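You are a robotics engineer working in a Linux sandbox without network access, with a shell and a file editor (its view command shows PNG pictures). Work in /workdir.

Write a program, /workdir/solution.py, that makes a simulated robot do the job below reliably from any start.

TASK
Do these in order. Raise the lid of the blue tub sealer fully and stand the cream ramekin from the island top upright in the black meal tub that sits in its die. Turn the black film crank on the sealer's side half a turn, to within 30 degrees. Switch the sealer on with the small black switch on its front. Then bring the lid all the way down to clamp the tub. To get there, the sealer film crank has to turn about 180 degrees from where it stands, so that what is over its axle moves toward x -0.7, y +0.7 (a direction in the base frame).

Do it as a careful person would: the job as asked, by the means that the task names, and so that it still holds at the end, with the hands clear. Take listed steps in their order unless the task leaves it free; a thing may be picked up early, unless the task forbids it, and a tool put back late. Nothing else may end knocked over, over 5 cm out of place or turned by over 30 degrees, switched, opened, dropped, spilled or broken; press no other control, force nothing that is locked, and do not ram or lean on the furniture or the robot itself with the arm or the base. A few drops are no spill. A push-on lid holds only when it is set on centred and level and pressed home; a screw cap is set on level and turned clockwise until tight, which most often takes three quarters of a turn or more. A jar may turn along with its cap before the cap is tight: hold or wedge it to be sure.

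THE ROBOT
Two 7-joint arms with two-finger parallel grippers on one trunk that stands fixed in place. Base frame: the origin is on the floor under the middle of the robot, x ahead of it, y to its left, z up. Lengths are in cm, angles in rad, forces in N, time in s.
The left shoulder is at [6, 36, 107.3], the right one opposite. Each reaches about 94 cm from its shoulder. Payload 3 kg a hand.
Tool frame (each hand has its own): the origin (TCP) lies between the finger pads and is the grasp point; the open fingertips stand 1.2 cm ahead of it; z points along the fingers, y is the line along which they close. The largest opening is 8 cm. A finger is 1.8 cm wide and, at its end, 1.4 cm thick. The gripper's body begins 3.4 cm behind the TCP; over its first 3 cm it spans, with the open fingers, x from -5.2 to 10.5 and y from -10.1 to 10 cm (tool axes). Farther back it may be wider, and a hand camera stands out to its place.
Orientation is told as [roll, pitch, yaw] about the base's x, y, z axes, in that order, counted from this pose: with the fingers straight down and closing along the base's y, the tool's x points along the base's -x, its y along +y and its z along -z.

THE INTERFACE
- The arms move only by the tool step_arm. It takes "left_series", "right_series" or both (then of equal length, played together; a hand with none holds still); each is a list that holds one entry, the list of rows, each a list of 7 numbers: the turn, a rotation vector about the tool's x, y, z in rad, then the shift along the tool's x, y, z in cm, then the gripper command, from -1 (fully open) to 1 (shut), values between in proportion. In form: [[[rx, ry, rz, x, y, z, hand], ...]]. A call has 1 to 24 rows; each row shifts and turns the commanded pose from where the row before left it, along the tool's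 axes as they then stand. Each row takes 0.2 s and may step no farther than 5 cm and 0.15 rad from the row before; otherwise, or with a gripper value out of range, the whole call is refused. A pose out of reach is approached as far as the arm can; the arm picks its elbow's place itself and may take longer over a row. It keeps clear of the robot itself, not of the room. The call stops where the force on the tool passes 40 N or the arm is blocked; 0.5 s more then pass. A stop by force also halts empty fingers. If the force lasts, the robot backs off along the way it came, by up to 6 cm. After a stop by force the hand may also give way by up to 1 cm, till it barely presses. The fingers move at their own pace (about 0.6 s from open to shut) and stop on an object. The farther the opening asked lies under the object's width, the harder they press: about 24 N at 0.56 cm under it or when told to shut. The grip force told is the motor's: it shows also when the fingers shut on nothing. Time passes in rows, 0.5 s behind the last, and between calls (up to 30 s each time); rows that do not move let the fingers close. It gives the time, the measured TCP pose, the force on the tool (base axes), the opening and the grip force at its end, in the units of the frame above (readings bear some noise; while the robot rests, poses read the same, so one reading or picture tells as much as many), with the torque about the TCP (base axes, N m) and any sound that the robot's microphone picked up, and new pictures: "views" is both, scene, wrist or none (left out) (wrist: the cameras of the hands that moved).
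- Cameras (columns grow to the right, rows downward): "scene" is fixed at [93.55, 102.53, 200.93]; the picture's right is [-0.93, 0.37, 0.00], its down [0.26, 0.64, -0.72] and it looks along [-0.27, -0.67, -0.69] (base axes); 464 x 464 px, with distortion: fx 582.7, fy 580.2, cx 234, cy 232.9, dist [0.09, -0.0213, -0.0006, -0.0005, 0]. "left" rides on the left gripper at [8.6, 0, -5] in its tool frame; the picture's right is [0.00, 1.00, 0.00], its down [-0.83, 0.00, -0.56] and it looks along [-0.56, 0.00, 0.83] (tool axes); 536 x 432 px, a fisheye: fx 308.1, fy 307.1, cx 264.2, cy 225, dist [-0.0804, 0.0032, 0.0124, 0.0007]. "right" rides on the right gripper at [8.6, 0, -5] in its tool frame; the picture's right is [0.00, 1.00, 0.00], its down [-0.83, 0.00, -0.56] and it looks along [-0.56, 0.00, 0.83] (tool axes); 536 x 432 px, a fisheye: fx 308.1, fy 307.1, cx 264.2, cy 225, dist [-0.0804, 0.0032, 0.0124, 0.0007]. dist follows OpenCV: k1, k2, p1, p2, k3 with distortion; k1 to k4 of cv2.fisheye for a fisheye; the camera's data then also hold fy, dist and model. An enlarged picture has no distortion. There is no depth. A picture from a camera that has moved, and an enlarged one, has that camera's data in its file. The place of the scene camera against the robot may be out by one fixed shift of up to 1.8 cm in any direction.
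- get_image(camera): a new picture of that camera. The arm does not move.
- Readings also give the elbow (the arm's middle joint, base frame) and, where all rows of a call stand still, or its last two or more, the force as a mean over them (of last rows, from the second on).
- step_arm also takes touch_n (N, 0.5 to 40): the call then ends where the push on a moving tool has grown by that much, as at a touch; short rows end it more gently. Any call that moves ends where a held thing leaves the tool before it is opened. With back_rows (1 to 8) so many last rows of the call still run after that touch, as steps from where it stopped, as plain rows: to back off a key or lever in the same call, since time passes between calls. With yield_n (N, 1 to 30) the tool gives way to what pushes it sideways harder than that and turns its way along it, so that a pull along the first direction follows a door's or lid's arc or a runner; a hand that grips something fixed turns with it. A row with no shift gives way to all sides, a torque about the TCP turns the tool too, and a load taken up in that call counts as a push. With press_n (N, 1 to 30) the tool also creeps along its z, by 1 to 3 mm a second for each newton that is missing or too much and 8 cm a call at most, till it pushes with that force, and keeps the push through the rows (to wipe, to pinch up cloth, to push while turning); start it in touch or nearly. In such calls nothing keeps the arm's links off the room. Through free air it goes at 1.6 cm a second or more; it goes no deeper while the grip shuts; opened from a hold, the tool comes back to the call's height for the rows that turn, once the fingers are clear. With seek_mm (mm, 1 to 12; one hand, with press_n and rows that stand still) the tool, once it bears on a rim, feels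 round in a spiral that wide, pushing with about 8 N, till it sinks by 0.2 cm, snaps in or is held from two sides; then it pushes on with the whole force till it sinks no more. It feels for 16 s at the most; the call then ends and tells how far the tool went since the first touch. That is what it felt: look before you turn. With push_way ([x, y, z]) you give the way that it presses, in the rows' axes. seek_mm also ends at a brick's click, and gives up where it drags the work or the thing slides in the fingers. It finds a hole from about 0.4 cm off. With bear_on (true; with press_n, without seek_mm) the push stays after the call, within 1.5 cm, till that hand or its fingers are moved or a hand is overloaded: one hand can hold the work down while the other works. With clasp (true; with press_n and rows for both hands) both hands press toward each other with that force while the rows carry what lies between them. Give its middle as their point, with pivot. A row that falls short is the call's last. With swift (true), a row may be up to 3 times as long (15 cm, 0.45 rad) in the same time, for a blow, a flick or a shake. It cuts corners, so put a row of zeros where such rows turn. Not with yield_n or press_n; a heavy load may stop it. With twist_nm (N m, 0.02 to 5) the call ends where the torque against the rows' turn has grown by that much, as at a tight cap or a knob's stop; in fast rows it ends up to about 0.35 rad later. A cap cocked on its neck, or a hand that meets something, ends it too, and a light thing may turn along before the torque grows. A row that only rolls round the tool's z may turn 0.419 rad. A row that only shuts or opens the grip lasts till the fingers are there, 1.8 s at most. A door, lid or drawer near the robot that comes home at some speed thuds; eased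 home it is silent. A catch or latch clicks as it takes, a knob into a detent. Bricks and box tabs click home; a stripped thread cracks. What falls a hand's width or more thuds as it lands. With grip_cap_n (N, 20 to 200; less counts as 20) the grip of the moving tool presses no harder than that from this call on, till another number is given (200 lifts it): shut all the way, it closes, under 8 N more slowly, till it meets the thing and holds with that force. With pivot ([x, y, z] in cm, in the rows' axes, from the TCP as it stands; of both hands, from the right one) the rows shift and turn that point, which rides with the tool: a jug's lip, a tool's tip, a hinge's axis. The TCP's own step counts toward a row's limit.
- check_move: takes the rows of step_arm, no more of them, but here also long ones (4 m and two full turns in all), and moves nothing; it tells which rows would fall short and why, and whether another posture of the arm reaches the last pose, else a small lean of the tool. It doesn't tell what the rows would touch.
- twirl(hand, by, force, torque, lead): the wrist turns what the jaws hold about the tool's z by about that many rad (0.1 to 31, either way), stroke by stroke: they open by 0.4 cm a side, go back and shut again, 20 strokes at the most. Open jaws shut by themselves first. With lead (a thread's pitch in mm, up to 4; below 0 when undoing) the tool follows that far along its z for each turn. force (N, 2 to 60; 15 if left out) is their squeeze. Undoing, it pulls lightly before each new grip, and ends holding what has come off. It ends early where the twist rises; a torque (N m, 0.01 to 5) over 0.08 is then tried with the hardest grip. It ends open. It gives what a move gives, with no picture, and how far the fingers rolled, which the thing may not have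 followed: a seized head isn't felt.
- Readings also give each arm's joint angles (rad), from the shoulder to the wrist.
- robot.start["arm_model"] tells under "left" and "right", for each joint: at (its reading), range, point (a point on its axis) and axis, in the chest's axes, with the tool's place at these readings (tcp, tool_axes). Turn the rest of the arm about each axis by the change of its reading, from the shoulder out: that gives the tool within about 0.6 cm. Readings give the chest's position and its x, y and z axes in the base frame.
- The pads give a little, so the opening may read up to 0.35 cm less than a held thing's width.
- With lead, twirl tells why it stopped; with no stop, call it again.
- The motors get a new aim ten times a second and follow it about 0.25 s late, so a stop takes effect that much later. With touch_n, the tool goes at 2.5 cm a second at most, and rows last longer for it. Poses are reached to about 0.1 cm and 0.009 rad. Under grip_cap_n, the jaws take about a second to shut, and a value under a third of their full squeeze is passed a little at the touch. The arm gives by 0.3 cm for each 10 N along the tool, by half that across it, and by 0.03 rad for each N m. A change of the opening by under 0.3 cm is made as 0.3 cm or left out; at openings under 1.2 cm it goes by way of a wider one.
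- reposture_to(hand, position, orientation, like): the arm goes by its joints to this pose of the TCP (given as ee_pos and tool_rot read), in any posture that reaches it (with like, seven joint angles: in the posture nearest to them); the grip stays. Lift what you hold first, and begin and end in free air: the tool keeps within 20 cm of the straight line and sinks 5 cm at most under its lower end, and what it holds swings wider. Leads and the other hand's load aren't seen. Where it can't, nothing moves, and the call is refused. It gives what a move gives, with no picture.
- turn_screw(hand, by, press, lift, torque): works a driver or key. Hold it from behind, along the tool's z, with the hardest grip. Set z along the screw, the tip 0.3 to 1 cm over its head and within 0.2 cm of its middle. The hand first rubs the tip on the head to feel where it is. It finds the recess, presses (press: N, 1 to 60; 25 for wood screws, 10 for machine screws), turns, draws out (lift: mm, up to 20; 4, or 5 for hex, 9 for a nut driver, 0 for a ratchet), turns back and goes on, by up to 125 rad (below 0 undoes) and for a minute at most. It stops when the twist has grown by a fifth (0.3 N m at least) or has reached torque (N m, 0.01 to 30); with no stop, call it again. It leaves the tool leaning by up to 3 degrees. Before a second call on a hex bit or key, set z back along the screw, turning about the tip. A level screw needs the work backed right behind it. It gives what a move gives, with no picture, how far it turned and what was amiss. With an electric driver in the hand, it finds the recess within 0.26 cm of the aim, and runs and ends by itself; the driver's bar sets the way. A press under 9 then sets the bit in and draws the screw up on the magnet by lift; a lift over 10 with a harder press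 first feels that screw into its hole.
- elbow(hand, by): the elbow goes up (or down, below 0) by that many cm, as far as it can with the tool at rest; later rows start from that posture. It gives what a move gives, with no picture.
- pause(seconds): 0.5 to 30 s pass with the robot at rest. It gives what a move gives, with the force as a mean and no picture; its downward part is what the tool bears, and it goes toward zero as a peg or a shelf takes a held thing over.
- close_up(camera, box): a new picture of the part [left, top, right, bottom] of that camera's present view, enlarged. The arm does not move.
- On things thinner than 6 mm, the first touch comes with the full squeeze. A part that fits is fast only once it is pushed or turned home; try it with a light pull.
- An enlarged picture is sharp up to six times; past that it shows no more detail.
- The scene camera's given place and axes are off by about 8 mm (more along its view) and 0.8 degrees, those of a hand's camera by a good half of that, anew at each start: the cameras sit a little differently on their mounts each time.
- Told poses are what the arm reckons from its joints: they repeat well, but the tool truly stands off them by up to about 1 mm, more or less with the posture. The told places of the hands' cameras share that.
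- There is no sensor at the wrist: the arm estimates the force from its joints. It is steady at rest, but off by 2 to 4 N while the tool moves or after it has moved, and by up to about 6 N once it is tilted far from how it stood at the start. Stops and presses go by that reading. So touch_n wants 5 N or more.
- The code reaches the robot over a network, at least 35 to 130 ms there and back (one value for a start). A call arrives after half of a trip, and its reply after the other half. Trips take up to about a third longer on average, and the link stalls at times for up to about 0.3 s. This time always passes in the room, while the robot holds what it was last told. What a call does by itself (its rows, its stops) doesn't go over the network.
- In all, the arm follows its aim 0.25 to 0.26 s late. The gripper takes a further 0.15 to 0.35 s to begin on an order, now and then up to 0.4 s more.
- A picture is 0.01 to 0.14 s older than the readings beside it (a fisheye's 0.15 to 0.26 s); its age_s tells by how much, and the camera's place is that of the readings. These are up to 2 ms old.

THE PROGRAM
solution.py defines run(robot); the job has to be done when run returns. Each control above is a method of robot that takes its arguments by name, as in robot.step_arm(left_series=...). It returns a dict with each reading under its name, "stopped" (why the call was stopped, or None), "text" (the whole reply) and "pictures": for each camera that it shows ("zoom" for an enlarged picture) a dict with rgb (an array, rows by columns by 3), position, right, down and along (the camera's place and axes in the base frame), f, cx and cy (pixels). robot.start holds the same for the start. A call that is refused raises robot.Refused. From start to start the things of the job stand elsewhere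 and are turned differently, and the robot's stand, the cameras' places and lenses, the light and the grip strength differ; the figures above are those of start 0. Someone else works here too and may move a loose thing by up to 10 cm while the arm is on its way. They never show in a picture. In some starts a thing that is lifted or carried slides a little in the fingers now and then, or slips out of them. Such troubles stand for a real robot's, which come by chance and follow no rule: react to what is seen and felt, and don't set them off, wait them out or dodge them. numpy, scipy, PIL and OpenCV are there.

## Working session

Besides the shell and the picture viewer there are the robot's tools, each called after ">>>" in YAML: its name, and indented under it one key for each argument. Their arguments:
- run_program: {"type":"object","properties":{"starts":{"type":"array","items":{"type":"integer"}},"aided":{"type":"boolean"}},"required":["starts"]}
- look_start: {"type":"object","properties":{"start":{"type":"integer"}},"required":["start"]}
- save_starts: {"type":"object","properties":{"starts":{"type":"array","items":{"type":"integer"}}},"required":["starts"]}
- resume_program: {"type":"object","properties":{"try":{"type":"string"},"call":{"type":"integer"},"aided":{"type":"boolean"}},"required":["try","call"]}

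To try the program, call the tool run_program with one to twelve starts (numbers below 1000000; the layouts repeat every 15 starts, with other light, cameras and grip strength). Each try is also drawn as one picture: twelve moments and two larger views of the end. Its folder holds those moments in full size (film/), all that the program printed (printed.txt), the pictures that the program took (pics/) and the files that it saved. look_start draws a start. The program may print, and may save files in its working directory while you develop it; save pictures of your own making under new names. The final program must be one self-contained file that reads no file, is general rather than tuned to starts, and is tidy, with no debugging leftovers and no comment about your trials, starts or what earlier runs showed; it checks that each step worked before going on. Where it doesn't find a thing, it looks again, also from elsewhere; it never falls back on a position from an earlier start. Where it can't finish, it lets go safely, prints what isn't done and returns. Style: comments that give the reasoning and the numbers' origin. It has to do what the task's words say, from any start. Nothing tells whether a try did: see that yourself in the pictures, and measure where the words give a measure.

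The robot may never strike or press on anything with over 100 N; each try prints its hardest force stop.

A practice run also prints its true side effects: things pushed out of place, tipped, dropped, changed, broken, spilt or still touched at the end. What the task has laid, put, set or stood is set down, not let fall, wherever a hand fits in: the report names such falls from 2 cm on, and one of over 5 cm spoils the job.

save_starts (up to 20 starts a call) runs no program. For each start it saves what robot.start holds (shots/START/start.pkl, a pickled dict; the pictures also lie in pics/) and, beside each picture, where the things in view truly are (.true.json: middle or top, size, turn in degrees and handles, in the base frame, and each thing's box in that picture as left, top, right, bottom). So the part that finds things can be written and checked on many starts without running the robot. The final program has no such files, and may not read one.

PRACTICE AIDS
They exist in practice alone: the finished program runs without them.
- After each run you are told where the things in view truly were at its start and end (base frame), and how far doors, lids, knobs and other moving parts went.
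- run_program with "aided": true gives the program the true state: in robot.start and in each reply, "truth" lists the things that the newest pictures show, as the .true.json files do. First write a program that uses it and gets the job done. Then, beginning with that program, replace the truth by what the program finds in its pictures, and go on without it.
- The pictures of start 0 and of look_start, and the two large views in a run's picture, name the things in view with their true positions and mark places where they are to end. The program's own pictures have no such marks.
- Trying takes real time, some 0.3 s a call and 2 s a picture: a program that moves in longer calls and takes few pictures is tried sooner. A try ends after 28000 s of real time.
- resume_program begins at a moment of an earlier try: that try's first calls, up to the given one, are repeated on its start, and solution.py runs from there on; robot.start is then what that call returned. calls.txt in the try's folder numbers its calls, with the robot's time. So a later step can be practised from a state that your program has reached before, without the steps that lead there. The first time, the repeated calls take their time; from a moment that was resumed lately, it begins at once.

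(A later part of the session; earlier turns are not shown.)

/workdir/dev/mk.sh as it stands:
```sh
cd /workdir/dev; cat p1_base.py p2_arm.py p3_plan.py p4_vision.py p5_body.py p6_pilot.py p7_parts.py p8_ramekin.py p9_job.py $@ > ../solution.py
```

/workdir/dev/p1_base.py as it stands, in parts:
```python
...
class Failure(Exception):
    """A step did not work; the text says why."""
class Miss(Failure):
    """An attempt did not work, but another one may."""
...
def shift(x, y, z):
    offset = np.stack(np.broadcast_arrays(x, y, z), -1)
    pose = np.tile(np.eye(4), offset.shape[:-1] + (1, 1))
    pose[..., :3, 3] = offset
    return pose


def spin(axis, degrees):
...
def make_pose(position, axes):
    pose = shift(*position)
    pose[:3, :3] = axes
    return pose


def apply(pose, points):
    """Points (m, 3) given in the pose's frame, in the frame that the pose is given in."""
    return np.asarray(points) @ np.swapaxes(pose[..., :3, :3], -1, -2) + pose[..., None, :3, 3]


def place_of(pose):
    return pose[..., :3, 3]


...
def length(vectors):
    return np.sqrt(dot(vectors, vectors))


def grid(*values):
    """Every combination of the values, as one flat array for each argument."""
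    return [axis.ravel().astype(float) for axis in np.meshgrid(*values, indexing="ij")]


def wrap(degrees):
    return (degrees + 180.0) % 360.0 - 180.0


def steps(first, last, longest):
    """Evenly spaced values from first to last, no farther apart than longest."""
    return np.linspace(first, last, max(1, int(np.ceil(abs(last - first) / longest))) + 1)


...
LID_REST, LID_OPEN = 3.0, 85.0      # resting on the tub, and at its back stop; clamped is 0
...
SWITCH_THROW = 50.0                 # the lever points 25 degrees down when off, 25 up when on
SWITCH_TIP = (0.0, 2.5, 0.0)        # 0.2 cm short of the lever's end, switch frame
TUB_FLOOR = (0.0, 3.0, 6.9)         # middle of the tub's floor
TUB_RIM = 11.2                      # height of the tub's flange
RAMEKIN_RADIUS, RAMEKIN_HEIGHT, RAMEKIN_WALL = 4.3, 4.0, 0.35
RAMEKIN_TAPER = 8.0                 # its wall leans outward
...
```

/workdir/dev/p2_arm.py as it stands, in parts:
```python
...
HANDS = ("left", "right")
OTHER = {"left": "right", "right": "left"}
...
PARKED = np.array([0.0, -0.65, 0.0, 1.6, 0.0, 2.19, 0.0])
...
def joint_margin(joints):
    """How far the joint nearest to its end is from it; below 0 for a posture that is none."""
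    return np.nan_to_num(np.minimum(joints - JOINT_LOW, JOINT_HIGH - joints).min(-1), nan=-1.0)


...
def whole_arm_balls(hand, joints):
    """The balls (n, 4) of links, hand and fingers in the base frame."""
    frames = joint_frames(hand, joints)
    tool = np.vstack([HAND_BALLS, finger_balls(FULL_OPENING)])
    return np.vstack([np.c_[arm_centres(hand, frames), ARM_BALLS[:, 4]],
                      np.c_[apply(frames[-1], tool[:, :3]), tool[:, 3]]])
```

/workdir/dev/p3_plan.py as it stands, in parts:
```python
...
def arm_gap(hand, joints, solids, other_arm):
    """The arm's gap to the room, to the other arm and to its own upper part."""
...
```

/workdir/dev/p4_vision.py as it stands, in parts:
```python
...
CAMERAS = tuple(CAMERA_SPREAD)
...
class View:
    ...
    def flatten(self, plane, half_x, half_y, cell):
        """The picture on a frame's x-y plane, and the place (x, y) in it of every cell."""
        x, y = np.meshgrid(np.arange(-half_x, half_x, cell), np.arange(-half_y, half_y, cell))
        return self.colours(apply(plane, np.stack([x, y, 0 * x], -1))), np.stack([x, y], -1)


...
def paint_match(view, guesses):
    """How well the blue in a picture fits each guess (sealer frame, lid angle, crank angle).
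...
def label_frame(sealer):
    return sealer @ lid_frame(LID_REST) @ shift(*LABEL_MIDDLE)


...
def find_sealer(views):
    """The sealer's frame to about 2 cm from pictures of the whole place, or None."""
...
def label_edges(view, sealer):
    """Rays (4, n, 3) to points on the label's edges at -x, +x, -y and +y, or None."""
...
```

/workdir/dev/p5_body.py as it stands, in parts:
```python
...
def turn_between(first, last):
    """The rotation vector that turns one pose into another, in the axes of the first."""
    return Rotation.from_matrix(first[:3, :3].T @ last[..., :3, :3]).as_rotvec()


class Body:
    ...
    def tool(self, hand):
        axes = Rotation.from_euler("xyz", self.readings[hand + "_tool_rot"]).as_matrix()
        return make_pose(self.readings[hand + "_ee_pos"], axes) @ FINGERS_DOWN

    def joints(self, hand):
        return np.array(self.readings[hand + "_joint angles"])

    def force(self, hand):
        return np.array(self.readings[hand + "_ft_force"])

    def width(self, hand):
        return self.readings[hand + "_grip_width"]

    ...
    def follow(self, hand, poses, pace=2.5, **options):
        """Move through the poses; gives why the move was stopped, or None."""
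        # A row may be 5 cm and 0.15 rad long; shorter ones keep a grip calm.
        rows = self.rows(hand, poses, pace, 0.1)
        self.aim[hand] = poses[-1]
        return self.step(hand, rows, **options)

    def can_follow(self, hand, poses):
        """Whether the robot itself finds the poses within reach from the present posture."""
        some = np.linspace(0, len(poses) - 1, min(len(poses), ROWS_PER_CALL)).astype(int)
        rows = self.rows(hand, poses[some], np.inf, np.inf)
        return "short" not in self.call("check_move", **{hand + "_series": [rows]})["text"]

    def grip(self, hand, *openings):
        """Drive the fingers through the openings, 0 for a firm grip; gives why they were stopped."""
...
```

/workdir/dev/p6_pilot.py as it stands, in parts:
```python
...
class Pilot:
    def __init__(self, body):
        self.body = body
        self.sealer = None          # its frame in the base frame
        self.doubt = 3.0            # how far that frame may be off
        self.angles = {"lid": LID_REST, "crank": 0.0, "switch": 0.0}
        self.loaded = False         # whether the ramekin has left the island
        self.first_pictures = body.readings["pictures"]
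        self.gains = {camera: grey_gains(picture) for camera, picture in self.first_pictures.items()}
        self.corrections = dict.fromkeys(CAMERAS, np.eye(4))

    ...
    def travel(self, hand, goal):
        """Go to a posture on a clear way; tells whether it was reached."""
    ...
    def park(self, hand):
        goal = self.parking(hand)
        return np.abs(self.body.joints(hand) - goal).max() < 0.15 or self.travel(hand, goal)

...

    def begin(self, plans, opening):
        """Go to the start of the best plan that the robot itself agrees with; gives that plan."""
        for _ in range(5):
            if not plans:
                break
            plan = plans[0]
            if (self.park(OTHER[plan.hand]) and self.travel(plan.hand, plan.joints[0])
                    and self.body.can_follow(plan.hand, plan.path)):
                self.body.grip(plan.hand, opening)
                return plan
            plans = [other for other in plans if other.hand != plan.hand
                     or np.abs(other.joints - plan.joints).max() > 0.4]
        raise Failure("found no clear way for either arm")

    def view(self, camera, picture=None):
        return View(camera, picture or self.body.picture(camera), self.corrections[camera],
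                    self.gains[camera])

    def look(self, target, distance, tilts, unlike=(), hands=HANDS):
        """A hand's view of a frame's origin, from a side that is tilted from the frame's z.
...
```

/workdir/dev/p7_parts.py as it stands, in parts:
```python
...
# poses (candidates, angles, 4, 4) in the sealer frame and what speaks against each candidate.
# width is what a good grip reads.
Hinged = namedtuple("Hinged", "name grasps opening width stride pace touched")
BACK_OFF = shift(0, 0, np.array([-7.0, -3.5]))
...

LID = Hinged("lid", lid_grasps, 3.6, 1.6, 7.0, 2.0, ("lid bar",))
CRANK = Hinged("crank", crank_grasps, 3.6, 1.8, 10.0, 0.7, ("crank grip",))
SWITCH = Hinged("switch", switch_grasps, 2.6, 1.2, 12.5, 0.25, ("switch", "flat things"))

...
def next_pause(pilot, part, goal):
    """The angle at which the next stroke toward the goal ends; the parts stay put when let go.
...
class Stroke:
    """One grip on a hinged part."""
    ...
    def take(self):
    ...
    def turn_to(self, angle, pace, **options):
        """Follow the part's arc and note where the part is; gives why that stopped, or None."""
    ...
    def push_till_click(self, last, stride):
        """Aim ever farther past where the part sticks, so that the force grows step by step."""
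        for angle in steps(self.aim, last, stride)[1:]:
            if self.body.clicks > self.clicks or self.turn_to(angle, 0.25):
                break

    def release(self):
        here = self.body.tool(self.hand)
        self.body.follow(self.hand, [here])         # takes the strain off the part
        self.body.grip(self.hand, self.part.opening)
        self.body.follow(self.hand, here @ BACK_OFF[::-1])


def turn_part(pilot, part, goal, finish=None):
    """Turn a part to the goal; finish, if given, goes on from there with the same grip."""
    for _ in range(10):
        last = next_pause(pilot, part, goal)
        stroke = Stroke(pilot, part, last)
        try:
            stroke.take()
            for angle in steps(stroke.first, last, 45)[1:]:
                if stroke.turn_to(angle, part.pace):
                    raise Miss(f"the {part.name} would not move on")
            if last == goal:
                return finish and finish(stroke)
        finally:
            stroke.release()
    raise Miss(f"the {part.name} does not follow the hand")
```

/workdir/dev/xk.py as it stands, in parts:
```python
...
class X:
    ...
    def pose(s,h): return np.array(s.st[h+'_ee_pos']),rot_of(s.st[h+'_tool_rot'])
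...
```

View /workdir/pics/m.png

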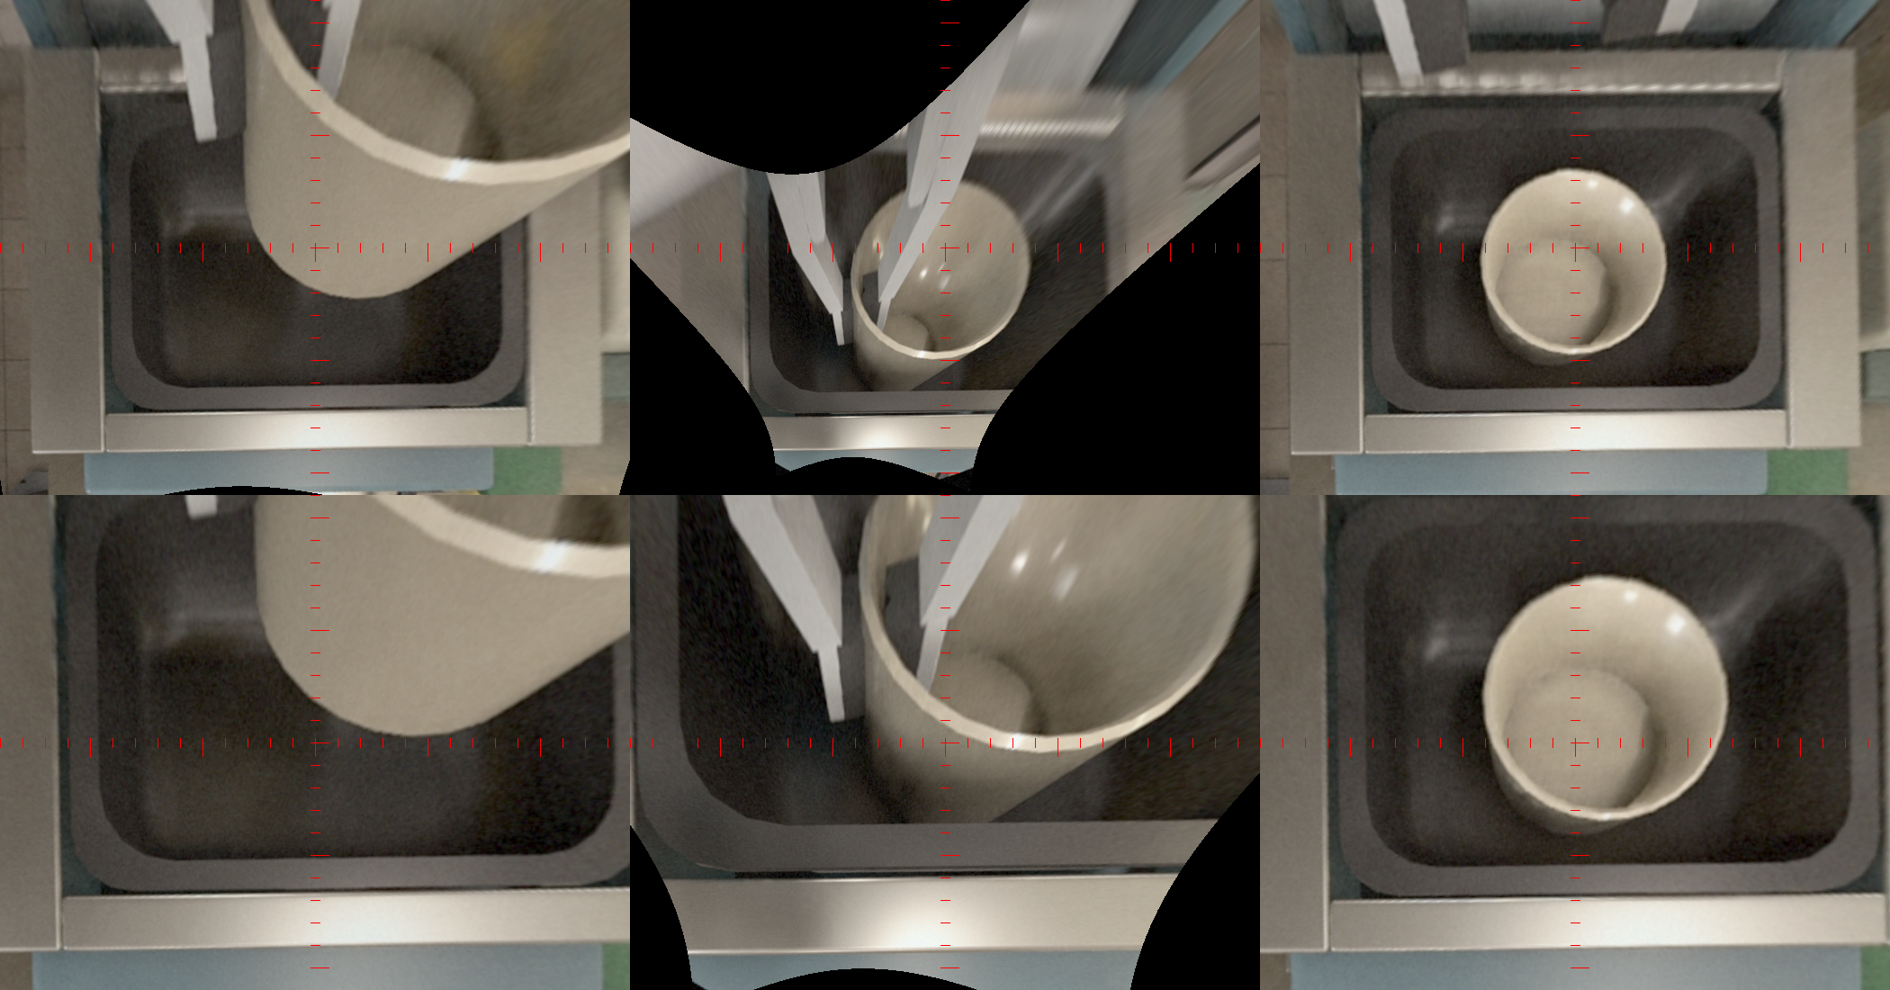

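```bash
cd /workdir && cat > dev/p8_ramekin.py <<'E'


# --------------------------------------------------------------------------------------
# The ramekin.  It is wider than the jaws open, so it is pinched by its wall.
# --------------------------------------------------------------------------------------

PINCH_OPENING = 2.6             # leaves 1 cm on either side of the wall
PINCH_WIDTHS = (0.12, 0.9)      # what a grip on the wall reads
CLEAR_RIM = 0.55                # a rim in full view scores 0.7 to 0.9, other things under 0.45
ABOVE, PINCH, OVER_TUB, SET_DOWN = 2, 3, 17, 20     # where these poses lie in a carry's path


def carry_paths(pilot, rim):
    """Paths that pinch the wall, lift the ramekin over the die, set it down and rise.

    It ends with the fingers toward one of the tub's ends, where they have room to open.
    """
    pick, place, lean, flip = grid(range(0, 360, 30), [45, 68, 90, 112, 135, 225, 248, 270, 292, 315],
                                   [-20, 0, 20], [0, 180])
    turn = wrap(place - pick)
    pick, turn, lean, flip = (a[np.abs(turn) < 140] for a in (pick, turn, lean, flip))
    hold = shift(0, 3.75, 2.9) @ spin(X, -RAMEKIN_TAPER) @ spin(Y, 180 + lean) @ spin(Z, flip)
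    start = apply(np.linalg.inv(pilot.sealer), [rim])[0] - (0, 0, RAMEKIN_HEIGHT)
    high = TUB_RIM + 3
    share = np.r_[np.zeros(7), np.linspace(0, 1, 11), np.ones(6)]
    height = np.r_[start[Z] + np.array([10, 7, 3.5, 0]), np.linspace(start[Z], high, 5)[1:-1],
                   np.full(11, high), TUB_FLOOR[Z] + np.array([4, 1.5, 0, 3, 6, 10])]
    way = start + share[:, None] * (TUB_FLOOR - start)
    paths = (pilot.sealer @ shift(way[:, X], way[:, Y], height)
             @ spin(Z, pick[:, None] + turn[:, None] * share) @ hold[:, None])
    return paths, 0.2 * (lean / 20) ** 2 + 0.3 * np.cos(np.radians(pick + turn)) ** 2


def plan_carry(pilot, rim):
    paths, costs = carry_paths(pilot, rim)
    solids = pilot.solids()
    solids.pop("ramekin")
    return pilot.plan(paths, [solids] * paths.shape[1], PINCH_OPENING,
                      ("flat things", "die", "tub flange"), costs)


def rim_near(view, plane, half_x, half_y, least=CLEAR_RIM):
    """The middle of the ramekin's rim near a level plane's origin, or None."""
    cell = max(0.1, length(place_of(plane) - place_of(view.pose)) / 220)    # about 1.4 pixels
    rims = find_rims(view, plane, half_x, half_y, cell)
    return rims[0][1] if rims and rims[0][0] > least else None


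def rim_in_tub(pilot, view):
    return rim_near(view, pilot.sealer @ shift(*TUB_FLOOR) @ shift(0, 0, RAMEKIN_HEIGHT), 5, 3)


def search(pilot):
    """The middle of the rim, on the island in front of the sealer or in the tub."""
    island = pilot.sealer @ shift(0, 38, RAMEKIN_HEIGHT)
    tub = pilot.sealer @ shift(0, 10, TUB_RIM)
    views = []
    for target, distance in ((island, 40), (tub, 30), (island, 50), (island, 35), (tub, 25)):
        views.append(pilot.look(target, distance, (0, 15, 30), views))
        for rim in (rim_near(views[-1], island, 26, 28), rim_in_tub(pilot, views[-1])):
            if rim is not None:
                return rim
    raise Failure("the ramekin was not found standing upright")


def holds_wall(body, hand):
    return PINCH_WIDTHS[0] < body.width(hand) < PINCH_WIDTHS[1]


def pick_up(pilot, rim):
    """Pinch the ramekin, which may be moved until the last moment; gives hand and path."""
    body = pilot.body
    for _ in range(4):
        plan = pilot.begin(plan_carry(pilot, rim), PINCH_OPENING)
        hand = plan.hand
        seen = rim_near(pilot.view(hand), shift(*rim), 12, 12)
        if seen is None:
            raise Miss("the ramekin is not where it was seen")
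        moved, rim = length(seen - rim), seen
        if moved > 2:       # too far for the plan to hold
            continue
        path = carry_paths(pilot, rim)[0][plan.choice]
        # From just above, the fingers hide part of the rim, so it scores less.
        if (not body.follow(hand, path[:ABOVE + 1], touch_n=8)
                and rim_near(pilot.view(hand), shift(*rim), 0.8, 0.8, 0.35) is not None
                and not body.follow(hand, [path[PINCH]], 0.5, touch_n=6)
                and not body.grip(hand, 0) and holds_wall(body, hand)):
            return hand, path
        body.grip(hand, PINCH_OPENING)
        body.follow(hand, path[ABOVE::-1])
        seen = rim_near(pilot.view(hand), shift(*rim), 12, 12)
        if seen is None:
            break
        if length(seen - rim) < 0.8:    # it has not been moved, so the fault is this grasp's
            pilot.shun(plan)
        rim = seen
    raise Miss("the fingers missed the ramekin")


def lower(body, hand, pose):
    """Sink toward a pose till the ramekin touches; tells whether it stands at about that height.

    It may hang up to 2 cm lower than it was pinched; the tub's flange would stop it 4 cm early.
    """
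    if not body.follow(hand, [shift(0, 0, 1.5) @ pose], 0.5, touch_n=6):
        body.follow(hand, [shift(0, 0, -1.5) @ pose], 0.2, touch_n=6)
    return holds_wall(body, hand) and body.tool(hand)[Z, 3] < pose[Z, 3] + 2.5


def carry(pilot, hand, path):
    """Set the ramekin down in the tub.  Where the way is barred, it is taken back."""
    body = pilot.body
    arrived = (not body.follow(hand, path[PINCH + 1:OVER_TUB + 1], 2.0)
               and lower(body, hand, path[SET_DOWN]))
    if not arrived and holds_wall(body, hand):
        passed = np.argmin(length(place_of(path[PINCH + 1:SET_DOWN]) - place_of(body.tool(hand))))
        body.follow(hand, path[PINCH + max(passed, 1):PINCH:-1], 2.0)
        lower(body, hand, path[PINCH])
    body.grip(hand, PINCH_OPENING)
    here = body.tool(hand)
    body.follow(hand, [shift(0, 0, path[-1, Z, 3] - here[Z, 3]) @ here])
    if not arrived:
        raise Miss("the ramekin did not reach the tub")
    if rim_in_tub(pilot, pilot.view(hand)) is None:
        raise Miss("the ramekin is not seen standing in the tub")
E
cat > dev/p9_job.py <<'E'


# --------------------------------------------------------------------------------------
# The job.  A step that raises Miss is taken again, from whatever state it has left.
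# --------------------------------------------------------------------------------------

ATTEMPTS = 5


def locate_sealer(pilot):
    views = [pilot.view(camera, picture) for camera, picture in pilot.first_pictures.items()]
    pilot.sealer = find_sealer(views)
    for turn in (0.0, -0.9, 0.9):
        if pilot.sealer is None:
            for hand in HANDS:
                pilot.travel(hand, PARKED + turn * np.eye(7)[0])
            views = [pilot.view(camera) for camera in CAMERAS]
            pilot.sealer = find_sealer(views)
    if pilot.sealer is None:
        raise Failure("the sealer was not found")

    close, hands = [], HANDS
    for _ in range(7):
        close.append(pilot.look(label_frame(pilot.sealer), 26, (10, 25, 40), close, hands))
        hands = [close[-1].camera]
        pilot.sealer = find_sealer(views + close)
        sightings = [(view, label_edges(view, pilot.sealer)) for view in views + close]
        sightings = [(view, rays) for view, rays in sightings if rays is not None]
        while sum(view in close for view, _ in sightings) >= 3:
            sealer, corrections, misfits = fit_sealer(pilot.sealer, sightings)
            if max(misfits) < 0.15:
                pilot.sealer, pilot.doubt = sealer, 0.0
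                pilot.corrections.update(corrections)
                return
            del sightings[np.argmax(misfits)]
    raise Failure("the views of the sealer do not agree")


def raise_lid(pilot):
    def feel_for_stop(stroke):
        if not stroke.turn_to(LID_OPEN + 3, 0.2, touch_n=7):
            raise Miss("the lid's back stop was not felt")

    turn_part(pilot, LID, LID_OPEN - 2, feel_for_stop)
    if pilot.angles["lid"] < LID_OPEN - 2:
        raise Miss("the lid is not fully up")


def load_ramekin(pilot):
    carry(pilot, *pick_up(pilot, search(pilot)))
    pilot.loaded = True


def wind_film(pilot):
    turn_part(pilot, CRANK, 180)
    if abs(pilot.angles["crank"] - 180) > 15:       # half of what the task allows
        raise Miss("the crank has not made half a turn")


def switch_on(pilot):
    def snap(stroke):
        stroke.push_till_click(SWITCH_THROW + 25, 5)

    turn_part(pilot, SWITCH, SWITCH_THROW, snap)
    if pilot.angles["switch"] < SWITCH_THROW / 2:
        raise Miss("the display does not light up")


def clamp_lid(pilot):
    def clamp(stroke):
        stroke.push_till_click(-3, 0.5)

    turn_part(pilot, LID, LID_REST, clamp)
    if pilot.angles["lid"] > LID_REST / 2:
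        raise Miss("the lid's latch has not taken")


def clear_hands(pilot):
    if not all([pilot.park(hand) for hand in HANDS]):
        raise Miss("found no clear way back")


STEPS = {"find the sealer": locate_sealer,
         "raise the lid": raise_lid,
         "stand the ramekin in the tub": load_ramekin,
         "turn the film crank": wind_film,
         "switch the sealer on": switch_on,
         "clamp the lid": clamp_lid,
         "take the hands clear": clear_hands}


def persist(step, pilot):
    for _ in range(ATTEMPTS - 1):
        try:
            return step(pilot)
        except Miss as miss:
            print(f"Trying again: {miss}.")
    return step(pilot)


def run(robot):
    pilot = Pilot(Body(robot))
    for done, step in enumerate(STEPS.values()):
        try:
            persist(step, pilot)
        except (Failure, robot.Refused) as reason:
            # Every grip has been let go by now, on the way out of the step.
            print(f"Stopped: {reason}.  Not done: {', '.join(list(STEPS)[done:])}.")
            if pilot.sealer is not None:
                for hand in HANDS:
                    pilot.park(hand)
            return
    print("Done: ramekin in the tub, crank turned, sealer on, lid clamped.")
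E
python3 - <<'E'
p='/workdir/dev/p7_parts.py'; s=open(p).read()
a=s.index('def turn_part(')
s=s[:a]+'''def display_is_lit(pilot, view):
    """Lit, its red outweighs its green and blue by 35 and more; dark, by 12 at the most."""
    rgb, _ = view.flatten(pilot.sealer @ DISPLAY, 2.5, 1.2, 0.1)
    return np.percentile(np.nan_to_num(rgb[..., 0] - rgb[..., 1:].max(-1)), 75) > 24


def angle_in(views, pilot, part):
    """The angle at which the views show a part; None if they show too little of it."""
    if part is SWITCH:      # too small to measure, but the display tells its state
        return SWITCH_THROW * any(display_is_lit(pilot, view) for view in views)
    options = np.arange(0, LID_OPEN + 1, 1.0) if part is LID else np.arange(-60, 300, 4.0)
    states = [{**pilot.angles, part.name: angle} for angle in options]
    guesses = [(pilot.sealer, state["lid"], state["crank"]) for state in states]
    scores = sum(paint_match(view, guesses) for view in views)
    return options[np.argmax(scores)] if np.ptp(scores) > 0.004 else None


def check_part(pilot, part, hand):
    """Look whether a part that was let go stands where it was felt; else note where it does."""
    views = [pilot.view(hand)] + [pilot.view("scene")] * (part is LID)
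    felt, seen = pilot.angles[part.name], angle_in(views, pilot, part)
    for _ in range(2):
        if seen is not None and abs(seen - felt) < part.slack:
            return
        if seen is not None:
            pilot.angles[part.name] = seen      # so that the arm keeps clear of it there
        views.append(pilot.look(pilot.sealer @ part.sight, 28, (0, 15, 30, 45), views[1:]))
        seen = angle_in(views, pilot, part)
    if seen is None:
        raise Failure(f"the {part.name} cannot be seen")
    pilot.angles[part.name] = felt if abs(seen - felt) < part.slack else seen


def turn_part(pilot, part, goal, finish=None):
    """Turn a part to the goal; finish, if given, goes on from there with the same grip."""
    for _ in range(8):
        last = next_pause(pilot, part, goal)
        stroke = Stroke(pilot, part, last)
        try:
            stroke.take()
            for angle in steps(stroke.first, last, 45)[1:]:
                if stroke.turn_to(angle, part.pace):
                    raise Miss(f"the {part.name} would not move on")
            if last == goal:
                return finish and finish(stroke)
        except Miss:
            pilot.shun(stroke.plan)
            raise
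        finally:
            stroke.release()
            check_part(pilot, part, stroke.hand)
    raise Miss(f"the {part.name} does not follow the hand")
'''
s=s.replace('''# width is what a good grip reads.
Hinged = namedtuple("Hinged", "name grasps opening width stride pace touched")''','''# width is what a good grip reads, stride the angle between planned poses, pace a row's length.
# The part is seen best down the z of sight, and then to within slack degrees.
Hinged = namedtuple("Hinged", "name grasps opening width stride pace touched sight slack")''')
s=s.replace('''LID = Hinged("lid", lid_grasps, 3.6, 1.6, 7.0, 2.0, ("lid bar",))
CRANK = Hinged("crank", crank_grasps, 3.6, 1.8, 10.0, 0.7, ("crank grip",))
SWITCH = Hinged("switch", switch_grasps, 2.6, 1.2, 12.5, 0.25, ("switch", "flat things"))''','''LID = Hinged("lid", lid_grasps, 3.6, 1.6, 7.0, 2.0, ("lid bar",),
             shift(-12, 0, 20) @ spin(Y, -60), 5)
CRANK = Hinged("crank", crank_grasps, 3.6, 1.8, 10.0, 0.7, ("crank grip",),
               shift(-15, -13.7, 9) @ spin(Y, -70), 15)
SWITCH = Hinged("switch", switch_grasps, 2.6, 1.2, 12.5, 0.25, ("switch", "flat things"),
                DISPLAY @ spin(X, 40), 20)''')
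open(p,'w').write(s)
p='/workdir/dev/p1_base.py'; s=open(p).read()
s=s.replace('''TUB_FLOOR = (0.0, 3.0, 6.9)''','''DISPLAY = shift(2.7, 15, 3.65) @ spin(X, -90)       # on the front, z outward
TUB_FLOOR = (0.0, 3.0, 6.9)''')
open(p,'w').write(s)
p='/workdir/dev/p6_pilot.py'; s=open(p).read()
s=s.replace('''        self.first_pictures =''','''        self.shunned = []           # plans that have gone wrong
        self.first_pictures =''')
a=s.index('    def begin('); b=s.index('    def view(')
s=s[:a]+'''    def shun(self, plan):
        self.shunned.append(plan)

    def is_shunned(self, plan):
        return any(plan.hand == bad.hand and np.abs(plan.joints[0] - bad.joints[0]).max() < 0.3
                   for bad in self.shunned)

    def begin(self, plans, opening):
        """Go to the start of the best plan that the robot itself agrees with; gives that plan."""
        for _ in range(5 if plans else 0):
            plan = next((plan for plan in plans if not self.is_shunned(plan)), plans[0])
            if (self.park(OTHER[plan.hand]) and self.travel(plan.hand, plan.joints[0])
                    and self.body.can_follow(plan.hand, plan.path)):
                self.body.grip(plan.hand, opening)
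                return plan
            self.shun(plan)
        raise Miss("found no clear way for either arm")

'''+s[b:]
open(p,'w').write(s)
E
cat > dev/dbg.py <<'E'


import pickle, re, time
_log=open('log.txt','w'); _P=[None]; _PL=[None]; _n=[0]; _t0=time.process_time()
def note(*a): print(re.sub(r'np.float\d+|array','',' '.join(map(str,a))),file=_log,flush=True)
def _ram(r):
    if _P[0].sealer is None: return ''
    return [(np.round(apply(np.linalg.inv(_P[0].sealer),[t['centre']])[0],1),t['tilt']) for t in r.get('truth',[]) if t['name']=='ramekin']
_call=Body.call
def call(self,control,**k):
    _n[0]+=1; n=_n[0]
    try: r=_call(self,control,**k)
    except self.robot.Refused as e: note(n,'REFUSED',control,e); raise
    if control in('step_arm','reposture_to'):
        h=k.get('hand') or ('left' if 'left_series' in k else 'right')
        ex=[l for l in r['text'].split('\n') if not l.startswith(('stops so','left_','right_','chest','t:','left joints','right joints'))]
        S=_P[0].sealer if _P[0].sealer is not None else np.eye(4)
        p=_PL[0]; dj=''
        if p is not None and p.hand==h and control=='step_arm':
            T=self.tool(h); i=np.argmin(length(place_of(p.path)-place_of(T))+10*length(turn_between(T,p.path))); q=self.joints(h)
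            g=arm_gap(h,q,_P[0].solids(),whole_arm_balls(OTHER[h],self.joints(OTHER[h])))
            dj=f'i{i} dq {np.abs(q-p.joints[i]).max():.2f} gap {g:.1f} m {joint_margin(q):.2f}'
        if control=='step_arm' or ex: note(n,control[:4],h[0],'t',r['t'],'at',np.round(place_of(np.linalg.inv(S)@self.tool(h)),2),'F',np.round(S[:3,:3].T@self.force(h),1),'w',self.width(h),dj,[e[:130] for e in ex] or '')
    elif control=='check_move':
        if 'short' in r['text']: note(n,'SHORT',r['text'][:200])
    elif 'truth' in r: note(n,'pic',k['camera'],_ram(r),{t['name'][-5:]:t['now'] for t in r['truth'] if 'sealer' in t['name']})
    else: note(n,'pic',k['camera'])
    return r
Body.call=call
_init=Pilot.__init__
def init(self,b): _P[0]=self; _init(self,b)
Pilot.__init__=init
_begin=Pilot.begin
def begin(self,plans,opening):
    _PL[0]=None; p=_begin(self,plans,opening); _PL[0]=p; note('BEGIN',p.hand,'score',round(p.score,2),'best',round(plans[0].score,2),'choice',p.choice,'len',len(p.path),{k:round(v,1) for k,v in self.angles.items()}); return p
Pilot.begin=begin
_fit=fit_sealer
def fit_sealer(*a):
    r=_fit(*a); note('fit',np.round(r[2],2)); return r
_rims=find_rims
def find_rims(view,plane,hx,hy,cell):
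    r=_rims(view,plane,hx,hy,cell); note('rims',hx,[(round(float(s),2),np.round(apply(np.linalg.inv(_P[0].sealer),[m])[0],1)) for s,m in r[:2]]); return r
_angle_in=angle_in
def angle_in(views,pilot,part):
    r=_angle_in(views,pilot,part); note('SEEN',part.name,r,'felt',round(pilot.angles[part.name],1),len(views))
    D=[{**v.__dict__,'rgb':v.rgb.clip(0,255).astype(np.uint8)} for v in views]
    pickle.dump((pilot.sealer,dict(pilot.angles),part.name,D),open(f'seen{_n[0]:03d}.pkl','wb')); return r
_persist=persist
def persist(step,pilot):
    note('STEP',step.__name__,'cpu',round(time.process_time()-_t0))
    def logged(p):
        try: step(p)
        except Failure as e: note('MISS' if isinstance(e,Miss) else 'FAIL',e); raise
    _persist(logged,pilot)
    if step is locate_sealer:
        pickle.dump((pilot.sealer,pilot.corrections,pilot.gains),open('sealer.pkl','wb'))
        for t in pilot.body.robot.start.get('truth',[]):
            if t['name']=='sealer lid':
                u=np.array(t['axis'],float); u/=np.linalg.norm(u); v=np.cross([0,0,1],u); o=np.array(t['pivot'])+9.2*v; o[2]-=13.5
                D=np.linalg.inv(make_pose(o,np.c_[u,v,[0,0,1]]))@pilot.sealer; note('sealer error',np.round(np.r_[D[:3,3],np.degrees(np.arctan2(D[1,0],D[0,0]))],2))
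E
sh dev/mk.sh dbg.py && python3 -c "
import os,sys; sys.path.insert(0,'/workdir'); os.chdir('/tmp'); import solution"
```

```text
(no output)
```

>>> run_program:
  starts: [13,2,3,5,6,7]
  aided: true

```text
start 13: the program ran to its end; ended at 65 s after 51 calls; force stops 0; side effects: none; picture: runs/014_start13/film.png
truly, at the start (base frame, cm): sealer lid middle [47.4, -16.0, 101.6], turned to 3.0 degrees (shut 0.0, open 85.0); ramekin middle [74.0, -0.5, 90.0], turned 61.0 degrees; sealer film crank middle [31.3, -15.1, 97.2], turned to -0.0 degrees (shut 0.0, open 360.0); tub sealer power switch middle [61.5, -26.0, 90.9], turned to -0.0 degrees (shut 0.0, open 50.0); spray bottle trigger middle [52.3, -54.5, 110.5], turned to -0.0 degrees (shut 0.0, open 20.0); label printer plug middle [29.2, -45.0, 107.5], turned 90.0 degrees
truly, at the end (base frame, cm): sealer lid middle [37.3, -16.0, 113.0], turned to 85.0 degrees (shut 0.0, open 85.0); ramekin middle [74.0, -0.5, 90.0], turned 61.0 degrees; meal tub middle [48.0, -16.0, 96.7], turned -90.0 degrees; sealer film crank middle [31.3, -15.1, 97.2], turned to -0.0 degrees (shut 0.0, open 360.0); tub sealer power switch middle [61.5, -26.0, 90.9], turned to -0.0 degrees (shut 0.0, open 50.0); label printer plug middle [29.2, -45.0, 107.5], turned 90.0 degrees
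truly, parts that move: sealer lid turns from 0 (shut) to 85 (open) degrees: 3 at the start, 2.6 to 85 on the way, 85 at the end; sealer film crank turns from 0 (shut) to 360 (open) degrees: -0 at the start, -0 to -0 on the way, -0 at the end; tub sealer power switch turns from 0 (shut) to 50 (open) degrees: -0 at the start, -0 to -0 on the way, -0 at the end; spray bottle trigger turns from 0 (shut) to 20 (open) degrees: -0 at the start, -0 to -0 on the way, -0 at the end; label printer print button slides from 0 (shut) to 5 (open) mm: -0 at the start, -0 to -0 on the way, -0 at the end; printer roll cover turns from 0 (shut) to 95 (open) degrees: -0 at the start, -0 to -0 on the way, -0 at the end; label printer power switch turns from 0 (shut) to 50 (open) degrees: -0 at the start, -0 to -0 on the way, -0 at the end; fork drawer slides from 0 (shut) to 384 (open) mm: 0 at the start, 0 to 0 on the way, 0 at the end
Trying again: found no clear way for either arm.
Trying again: found no clear way for either arm.
Trying again: found no clear way for either arm.
Trying again: found no clear way for either arm.
Stopped: found no clear way for either arm.  Not done: stand the ramekin in the tub, turn the film crank, switch the sealer on, clamp the lid, take the hands clear.

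start 2: the program ran to its end; ended at 193 s after 128 calls; force stops 0; side effects: none; picture: runs/014_start2/film.png
truly, at the start (base frame, cm): sealer lid middle [71.0, 2.4, 101.6], turned to 3.0 degrees (shut 0.0, open 85.0); ramekin middle [62.5, 29.4, 90.0], turned 58.0 degrees; sealer film crank middle [70.0, -13.7, 97.2], turned to -0.0 degrees (shut 0.0, open 360.0); tub sealer power switch middle [81.0, 16.4, 90.9], turned to -0.0 degrees (shut 0.0, open 50.0)
truly, at the end (base frame, cm): sealer lid middle [71.0, 2.4, 101.1], turned to 0.1 degrees (shut 0.0, open 85.0); sealer film crank middle [70.0, -13.7, 96.8], turned to 181.3 degrees (shut 0.0, open 360.0); tub sealer power switch middle [81.0, 16.4, 92.3], turned to 49.4 degrees (shut 0.0, open 50.0)
truly, parts that move: sealer lid turns from 0 (shut) to 85 (open) degrees: 3 at the start, -0 to 85 on the way, 0.1 at the end; sealer film crank turns from 0 (shut) to 360 (open) degrees: -0 at the start, -0 to 181.3 on the way, 181.3 at the end; tub sealer power switch turns from 0 (shut) to 50 (open) degrees: -0 at the start, -0 to 49.4 on the way, 49.4 at the end; label printer print button slides from 0 (shut) to 5 (open) mm: -0 at the start, -0 to -0 on the way, -0 at the end; printer roll cover turns from 0 (shut) to 95 (open) degrees: -0 at the start, -0 to -0 on the way, -0 at the end; spray bottle trigger turns from 0 (shut) to 20 (open) degrees: -0 at the start, -0 to -0 on the way, -0 at the end; label printer power switch turns from 0 (shut) to 50 (open) degrees: -0 at the start, -0 to -0 on the way, -0 at the end; thermometer switch slides from 0 (shut) to 12 (open) mm: 0 at the start, 0 to 0 on the way, 0 at the end
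Done: ramekin in the tub, crank turned, sealer on, lid clamped.

start 3: the program ran to its end; ended at 215 s after 141 calls; force stops 0; side effects: none; picture: runs/014_start3/film.png
truly, at the start (base frame, cm): sealer lid middle [71.0, -27.6, 101.6], turned to 3.0 degrees (shut 0.0, open 85.0); ramekin middle [61.7, 5.9, 90.0], turned 90.0 degrees; sealer film crank middle [70.1, -43.7, 97.2], turned to -0.0 degrees (shut 0.0, open 360.0); tub sealer power switch middle [81.0, -13.5, 90.9], turned to -0.0 degrees (shut 0.0, open 50.0)
truly, at the end (base frame, cm): sealer lid middle [71.0, -27.6, 101.1], turned to 0.1 degrees (shut 0.0, open 85.0); ramekin middle [70.7, -27.4, 96.9], turned 25.0 degrees; sealer film crank middle [70.1, -43.7, 96.8], turned to 176.5 degrees (shut 0.0, open 360.0); tub sealer power switch middle [81.0, -13.5, 92.3], turned to 50.0 degrees (shut 0.0, open 50.0)
truly, parts that move: sealer lid turns from 0 (shut) to 85 (open) degrees: 3 at the start, 0.1 to 85 on the way, 0.1 at the end; sealer film crank turns from 0 (shut) to 360 (open) degrees: -0 at the start, -0 to 176.5 on the way, 176.5 at the end; tub sealer power switch turns from 0 (shut) to 50 (open) degrees: -0 at the start, -0 to 50 on the way, 50 at the end; printer roll cover turns from 0 (shut) to 95 (open) degrees: -0 at the start, -0 to -0 on the way, -0 at the end; spray bottle trigger turns from 0 (shut) to 20 (open) degrees: -0 at the start, -0 to -0 on the way, -0 at the end; thermometer switch slides from 0 (shut) to 12 (open) mm: 0 at the start, 0 to 0 on the way, 0 at the end; label printer print button slides from 0 (shut) to 5 (open) mm: -0 at the start, -0 to -0 on the way, -0 at the end; label printer power switch turns from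 0 (shut) to 50 (open) degrees: -0 at the start, -0 to -0 on the way, -0 at the end
Done: ramekin in the tub, crank turned, sealer on, lid clamped.

start 5: the program ran to its end; ended at 202 s after 133 calls; force stops 0; side effects: none; picture: runs/014_start5/film.png
truly, at the start (base frame, cm): sealer lid middle [69.7, 30.7, 101.6], turned to 3.0 degrees (shut 0.0, open 85.0); ramekin middle [40.0, 48.1, 90.0], turned 138.0 degrees; sealer film crank middle [80.4, 18.6, 97.2], turned to -0.0 degrees (shut 0.0, open 360.0); tub sealer power switch middle [66.9, 47.7, 90.9], turned to -0.0 degrees (shut 0.0, open 50.0)
truly, at the end (base frame, cm): sealer lid middle [69.7, 30.7, 101.1], turned to 0.1 degrees (shut 0.0, open 85.0); sealer film crank middle [80.4, 18.6, 96.8], turned to 176.7 degrees (shut 0.0, open 360.0); tub sealer power switch middle [66.9, 47.7, 92.3], turned to 49.9 degrees (shut 0.0, open 50.0)
truly, parts that move: sealer lid turns from 0 (shut) to 85 (open) degrees: 3 at the start, -0 to 85 on the way, 0.1 at the end; sealer film crank turns from 0 (shut) to 360 (open) degrees: -0 at the start, -0 to 176.7 on the way, 176.7 at the end; tub sealer power switch turns from 0 (shut) to 50 (open) degrees: -0 at the start, -0 to 49.9 on the way, 49.9 at the end; printer roll cover turns from 0 (shut) to 95 (open) degrees: -0 at the start, -0 to -0 on the way, -0 at the end; label printer print button slides from 0 (shut) to 5 (open) mm: -0 at the start, -0 to -0 on the way, -0 at the end; label printer power switch turns from 0 (shut) to 50 (open) degrees: -0 at the start, -0 to -0 on the way, -0 at the end; spray bottle trigger turns from 0 (shut) to 20 (open) degrees: -0 at the start, -0 to -0 on the way, -0 at the end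; fork drawer slides from 0 (shut) to 384 (open) mm: 0 at the start, 0 to 0 on the way, 0 at the end
Done: ramekin in the tub, crank turned, sealer on, lid clamped.

start 6: the program ran to its end; ended at 211 s after 137 calls; force stops 0; side effects: none; picture: runs/014_start6/film.png
truly, at the start (base frame, cm): sealer lid middle [69.7, 30.7, 101.6], turned to 3.0 degrees (shut 0.0, open 85.0); ramekin middle [39.5, 39.9, 90.0], turned -3.0 degrees; sealer film crank middle [80.4, 18.6, 97.2], turned to -0.0 degrees (shut 0.0, open 360.0); tub sealer power switch middle [66.9, 47.7, 90.9], turned to -0.0 degrees (shut 0.0, open 50.0)
truly, at the end (base frame, cm): sealer lid middle [69.7, 30.7, 101.1], turned to 0.1 degrees (shut 0.0, open 85.0); sealer film crank middle [80.4, 18.6, 96.8], turned to 176.7 degrees (shut 0.0, open 360.0); tub sealer power switch middle [66.9, 47.7, 92.3], turned to 49.5 degrees (shut 0.0, open 50.0)
truly, parts that move: sealer lid turns from 0 (shut) to 85 (open) degrees: 3 at the start, -0 to 85 on the way, 0.1 at the end; sealer film crank turns from 0 (shut) to 360 (open) degrees: -0 at the start, -0 to 177 on the way, 176.7 at the end; tub sealer power switch turns from 0 (shut) to 50 (open) degrees: -0 at the start, -0 to 49.5 on the way, 49.5 at the end; label printer print button slides from 0 (shut) to 5 (open) mm: -0 at the start, -0 to -0 on the way, -0 at the end; printer roll cover turns from 0 (shut) to 95 (open) degrees: -0 at the start, -0 to -0 on the way, -0 at the end; label printer power switch turns from 0 (shut) to 50 (open) degrees: -0 at the start, -0 to -0 on the way, -0 at the end; spray bottle trigger turns from 0 (shut) to 20 (open) degrees: -0 at the start, -0 to -0 on the way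, -0 at the end; thermometer switch slides from 0 (shut) to 12 (open) mm: 0 at the start, 0 to 0 on the way, 0 at the end
Done: ramekin in the tub, crank turned, sealer on, lid clamped.

start 7: the program ran to its end; ended at 184 s after 129 calls; force stops 0; side effects: none; picture: runs/014_start7/film.png
truly, at the start (base frame, cm): sealer lid middle [69.7, 37.8, 101.6], turned to 3.0 degrees (shut 0.0, open 85.0); ramekin middle [50.5, 56.7, 90.0], turned -121.0 degrees; sealer film crank middle [80.4, 25.7, 97.2], turned to -0.0 degrees (shut 0.0, open 360.0); tub sealer power switch middle [66.8, 54.8, 90.9], turned to -0.0 degrees (shut 0.0, open 50.0)
truly, at the end (base frame, cm): sealer lid middle [76.9, 30.6, 113.0], turned to 85.0 degrees (shut 0.0, open 85.0); ramekin middle [69.6, 38.1, 96.9], turned -113.0 degrees; meal tub middle [69.3, 38.2, 96.7], turned 45.0 degrees; sealer film crank middle [80.4, 25.7, 96.8], turned to 180.1 degrees (shut 0.0, open 360.0); tub sealer power switch middle [66.8, 54.8, 90.9], turned to 0.6 degrees (shut 0.0, open 50.0)
truly, parts that move: sealer lid turns from 0 (shut) to 85 (open) degrees: 3 at the start, 3 to 85 on the way, 85 at the end; sealer film crank turns from 0 (shut) to 360 (open) degrees: -0 at the start, -1.7 to 180.1 on the way, 180.1 at the end; tub sealer power switch turns from 0 (shut) to 50 (open) degrees: -0 at the start, -0 to 0.6 on the way, 0.6 at the end; label printer print button slides from 0 (shut) to 5 (open) mm: -0 at the start, -0 to -0 on the way, -0 at the end; thermometer switch slides from 0 (shut) to 12 (open) mm: 0 at the start, 0 to 0 on the way, 0 at the end; spray bottle trigger turns from 0 (shut) to 20 (open) degrees: -0 at the start, -0 to -0 on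 the way, -0 at the end; printer roll cover turns from 0 (shut) to 95 (open) degrees: -0 at the start, -0 to -0 on the way, -0 at the end; label printer power switch turns from 0 (shut) to 50 (open) degrees: -0 at the start, -0 to -0 on the way, -0 at the end
Trying again: the hand met something on its way to the switch.
Trying again: the hand met something on its way to the switch.
Trying again: the hand met something on its way to the switch.
Trying again: the hand met something on its way to the switch.
Stopped: the hand met something on its way to the switch.  Not done: switch the sealer on, clamp the lid, take the hands clear.
```

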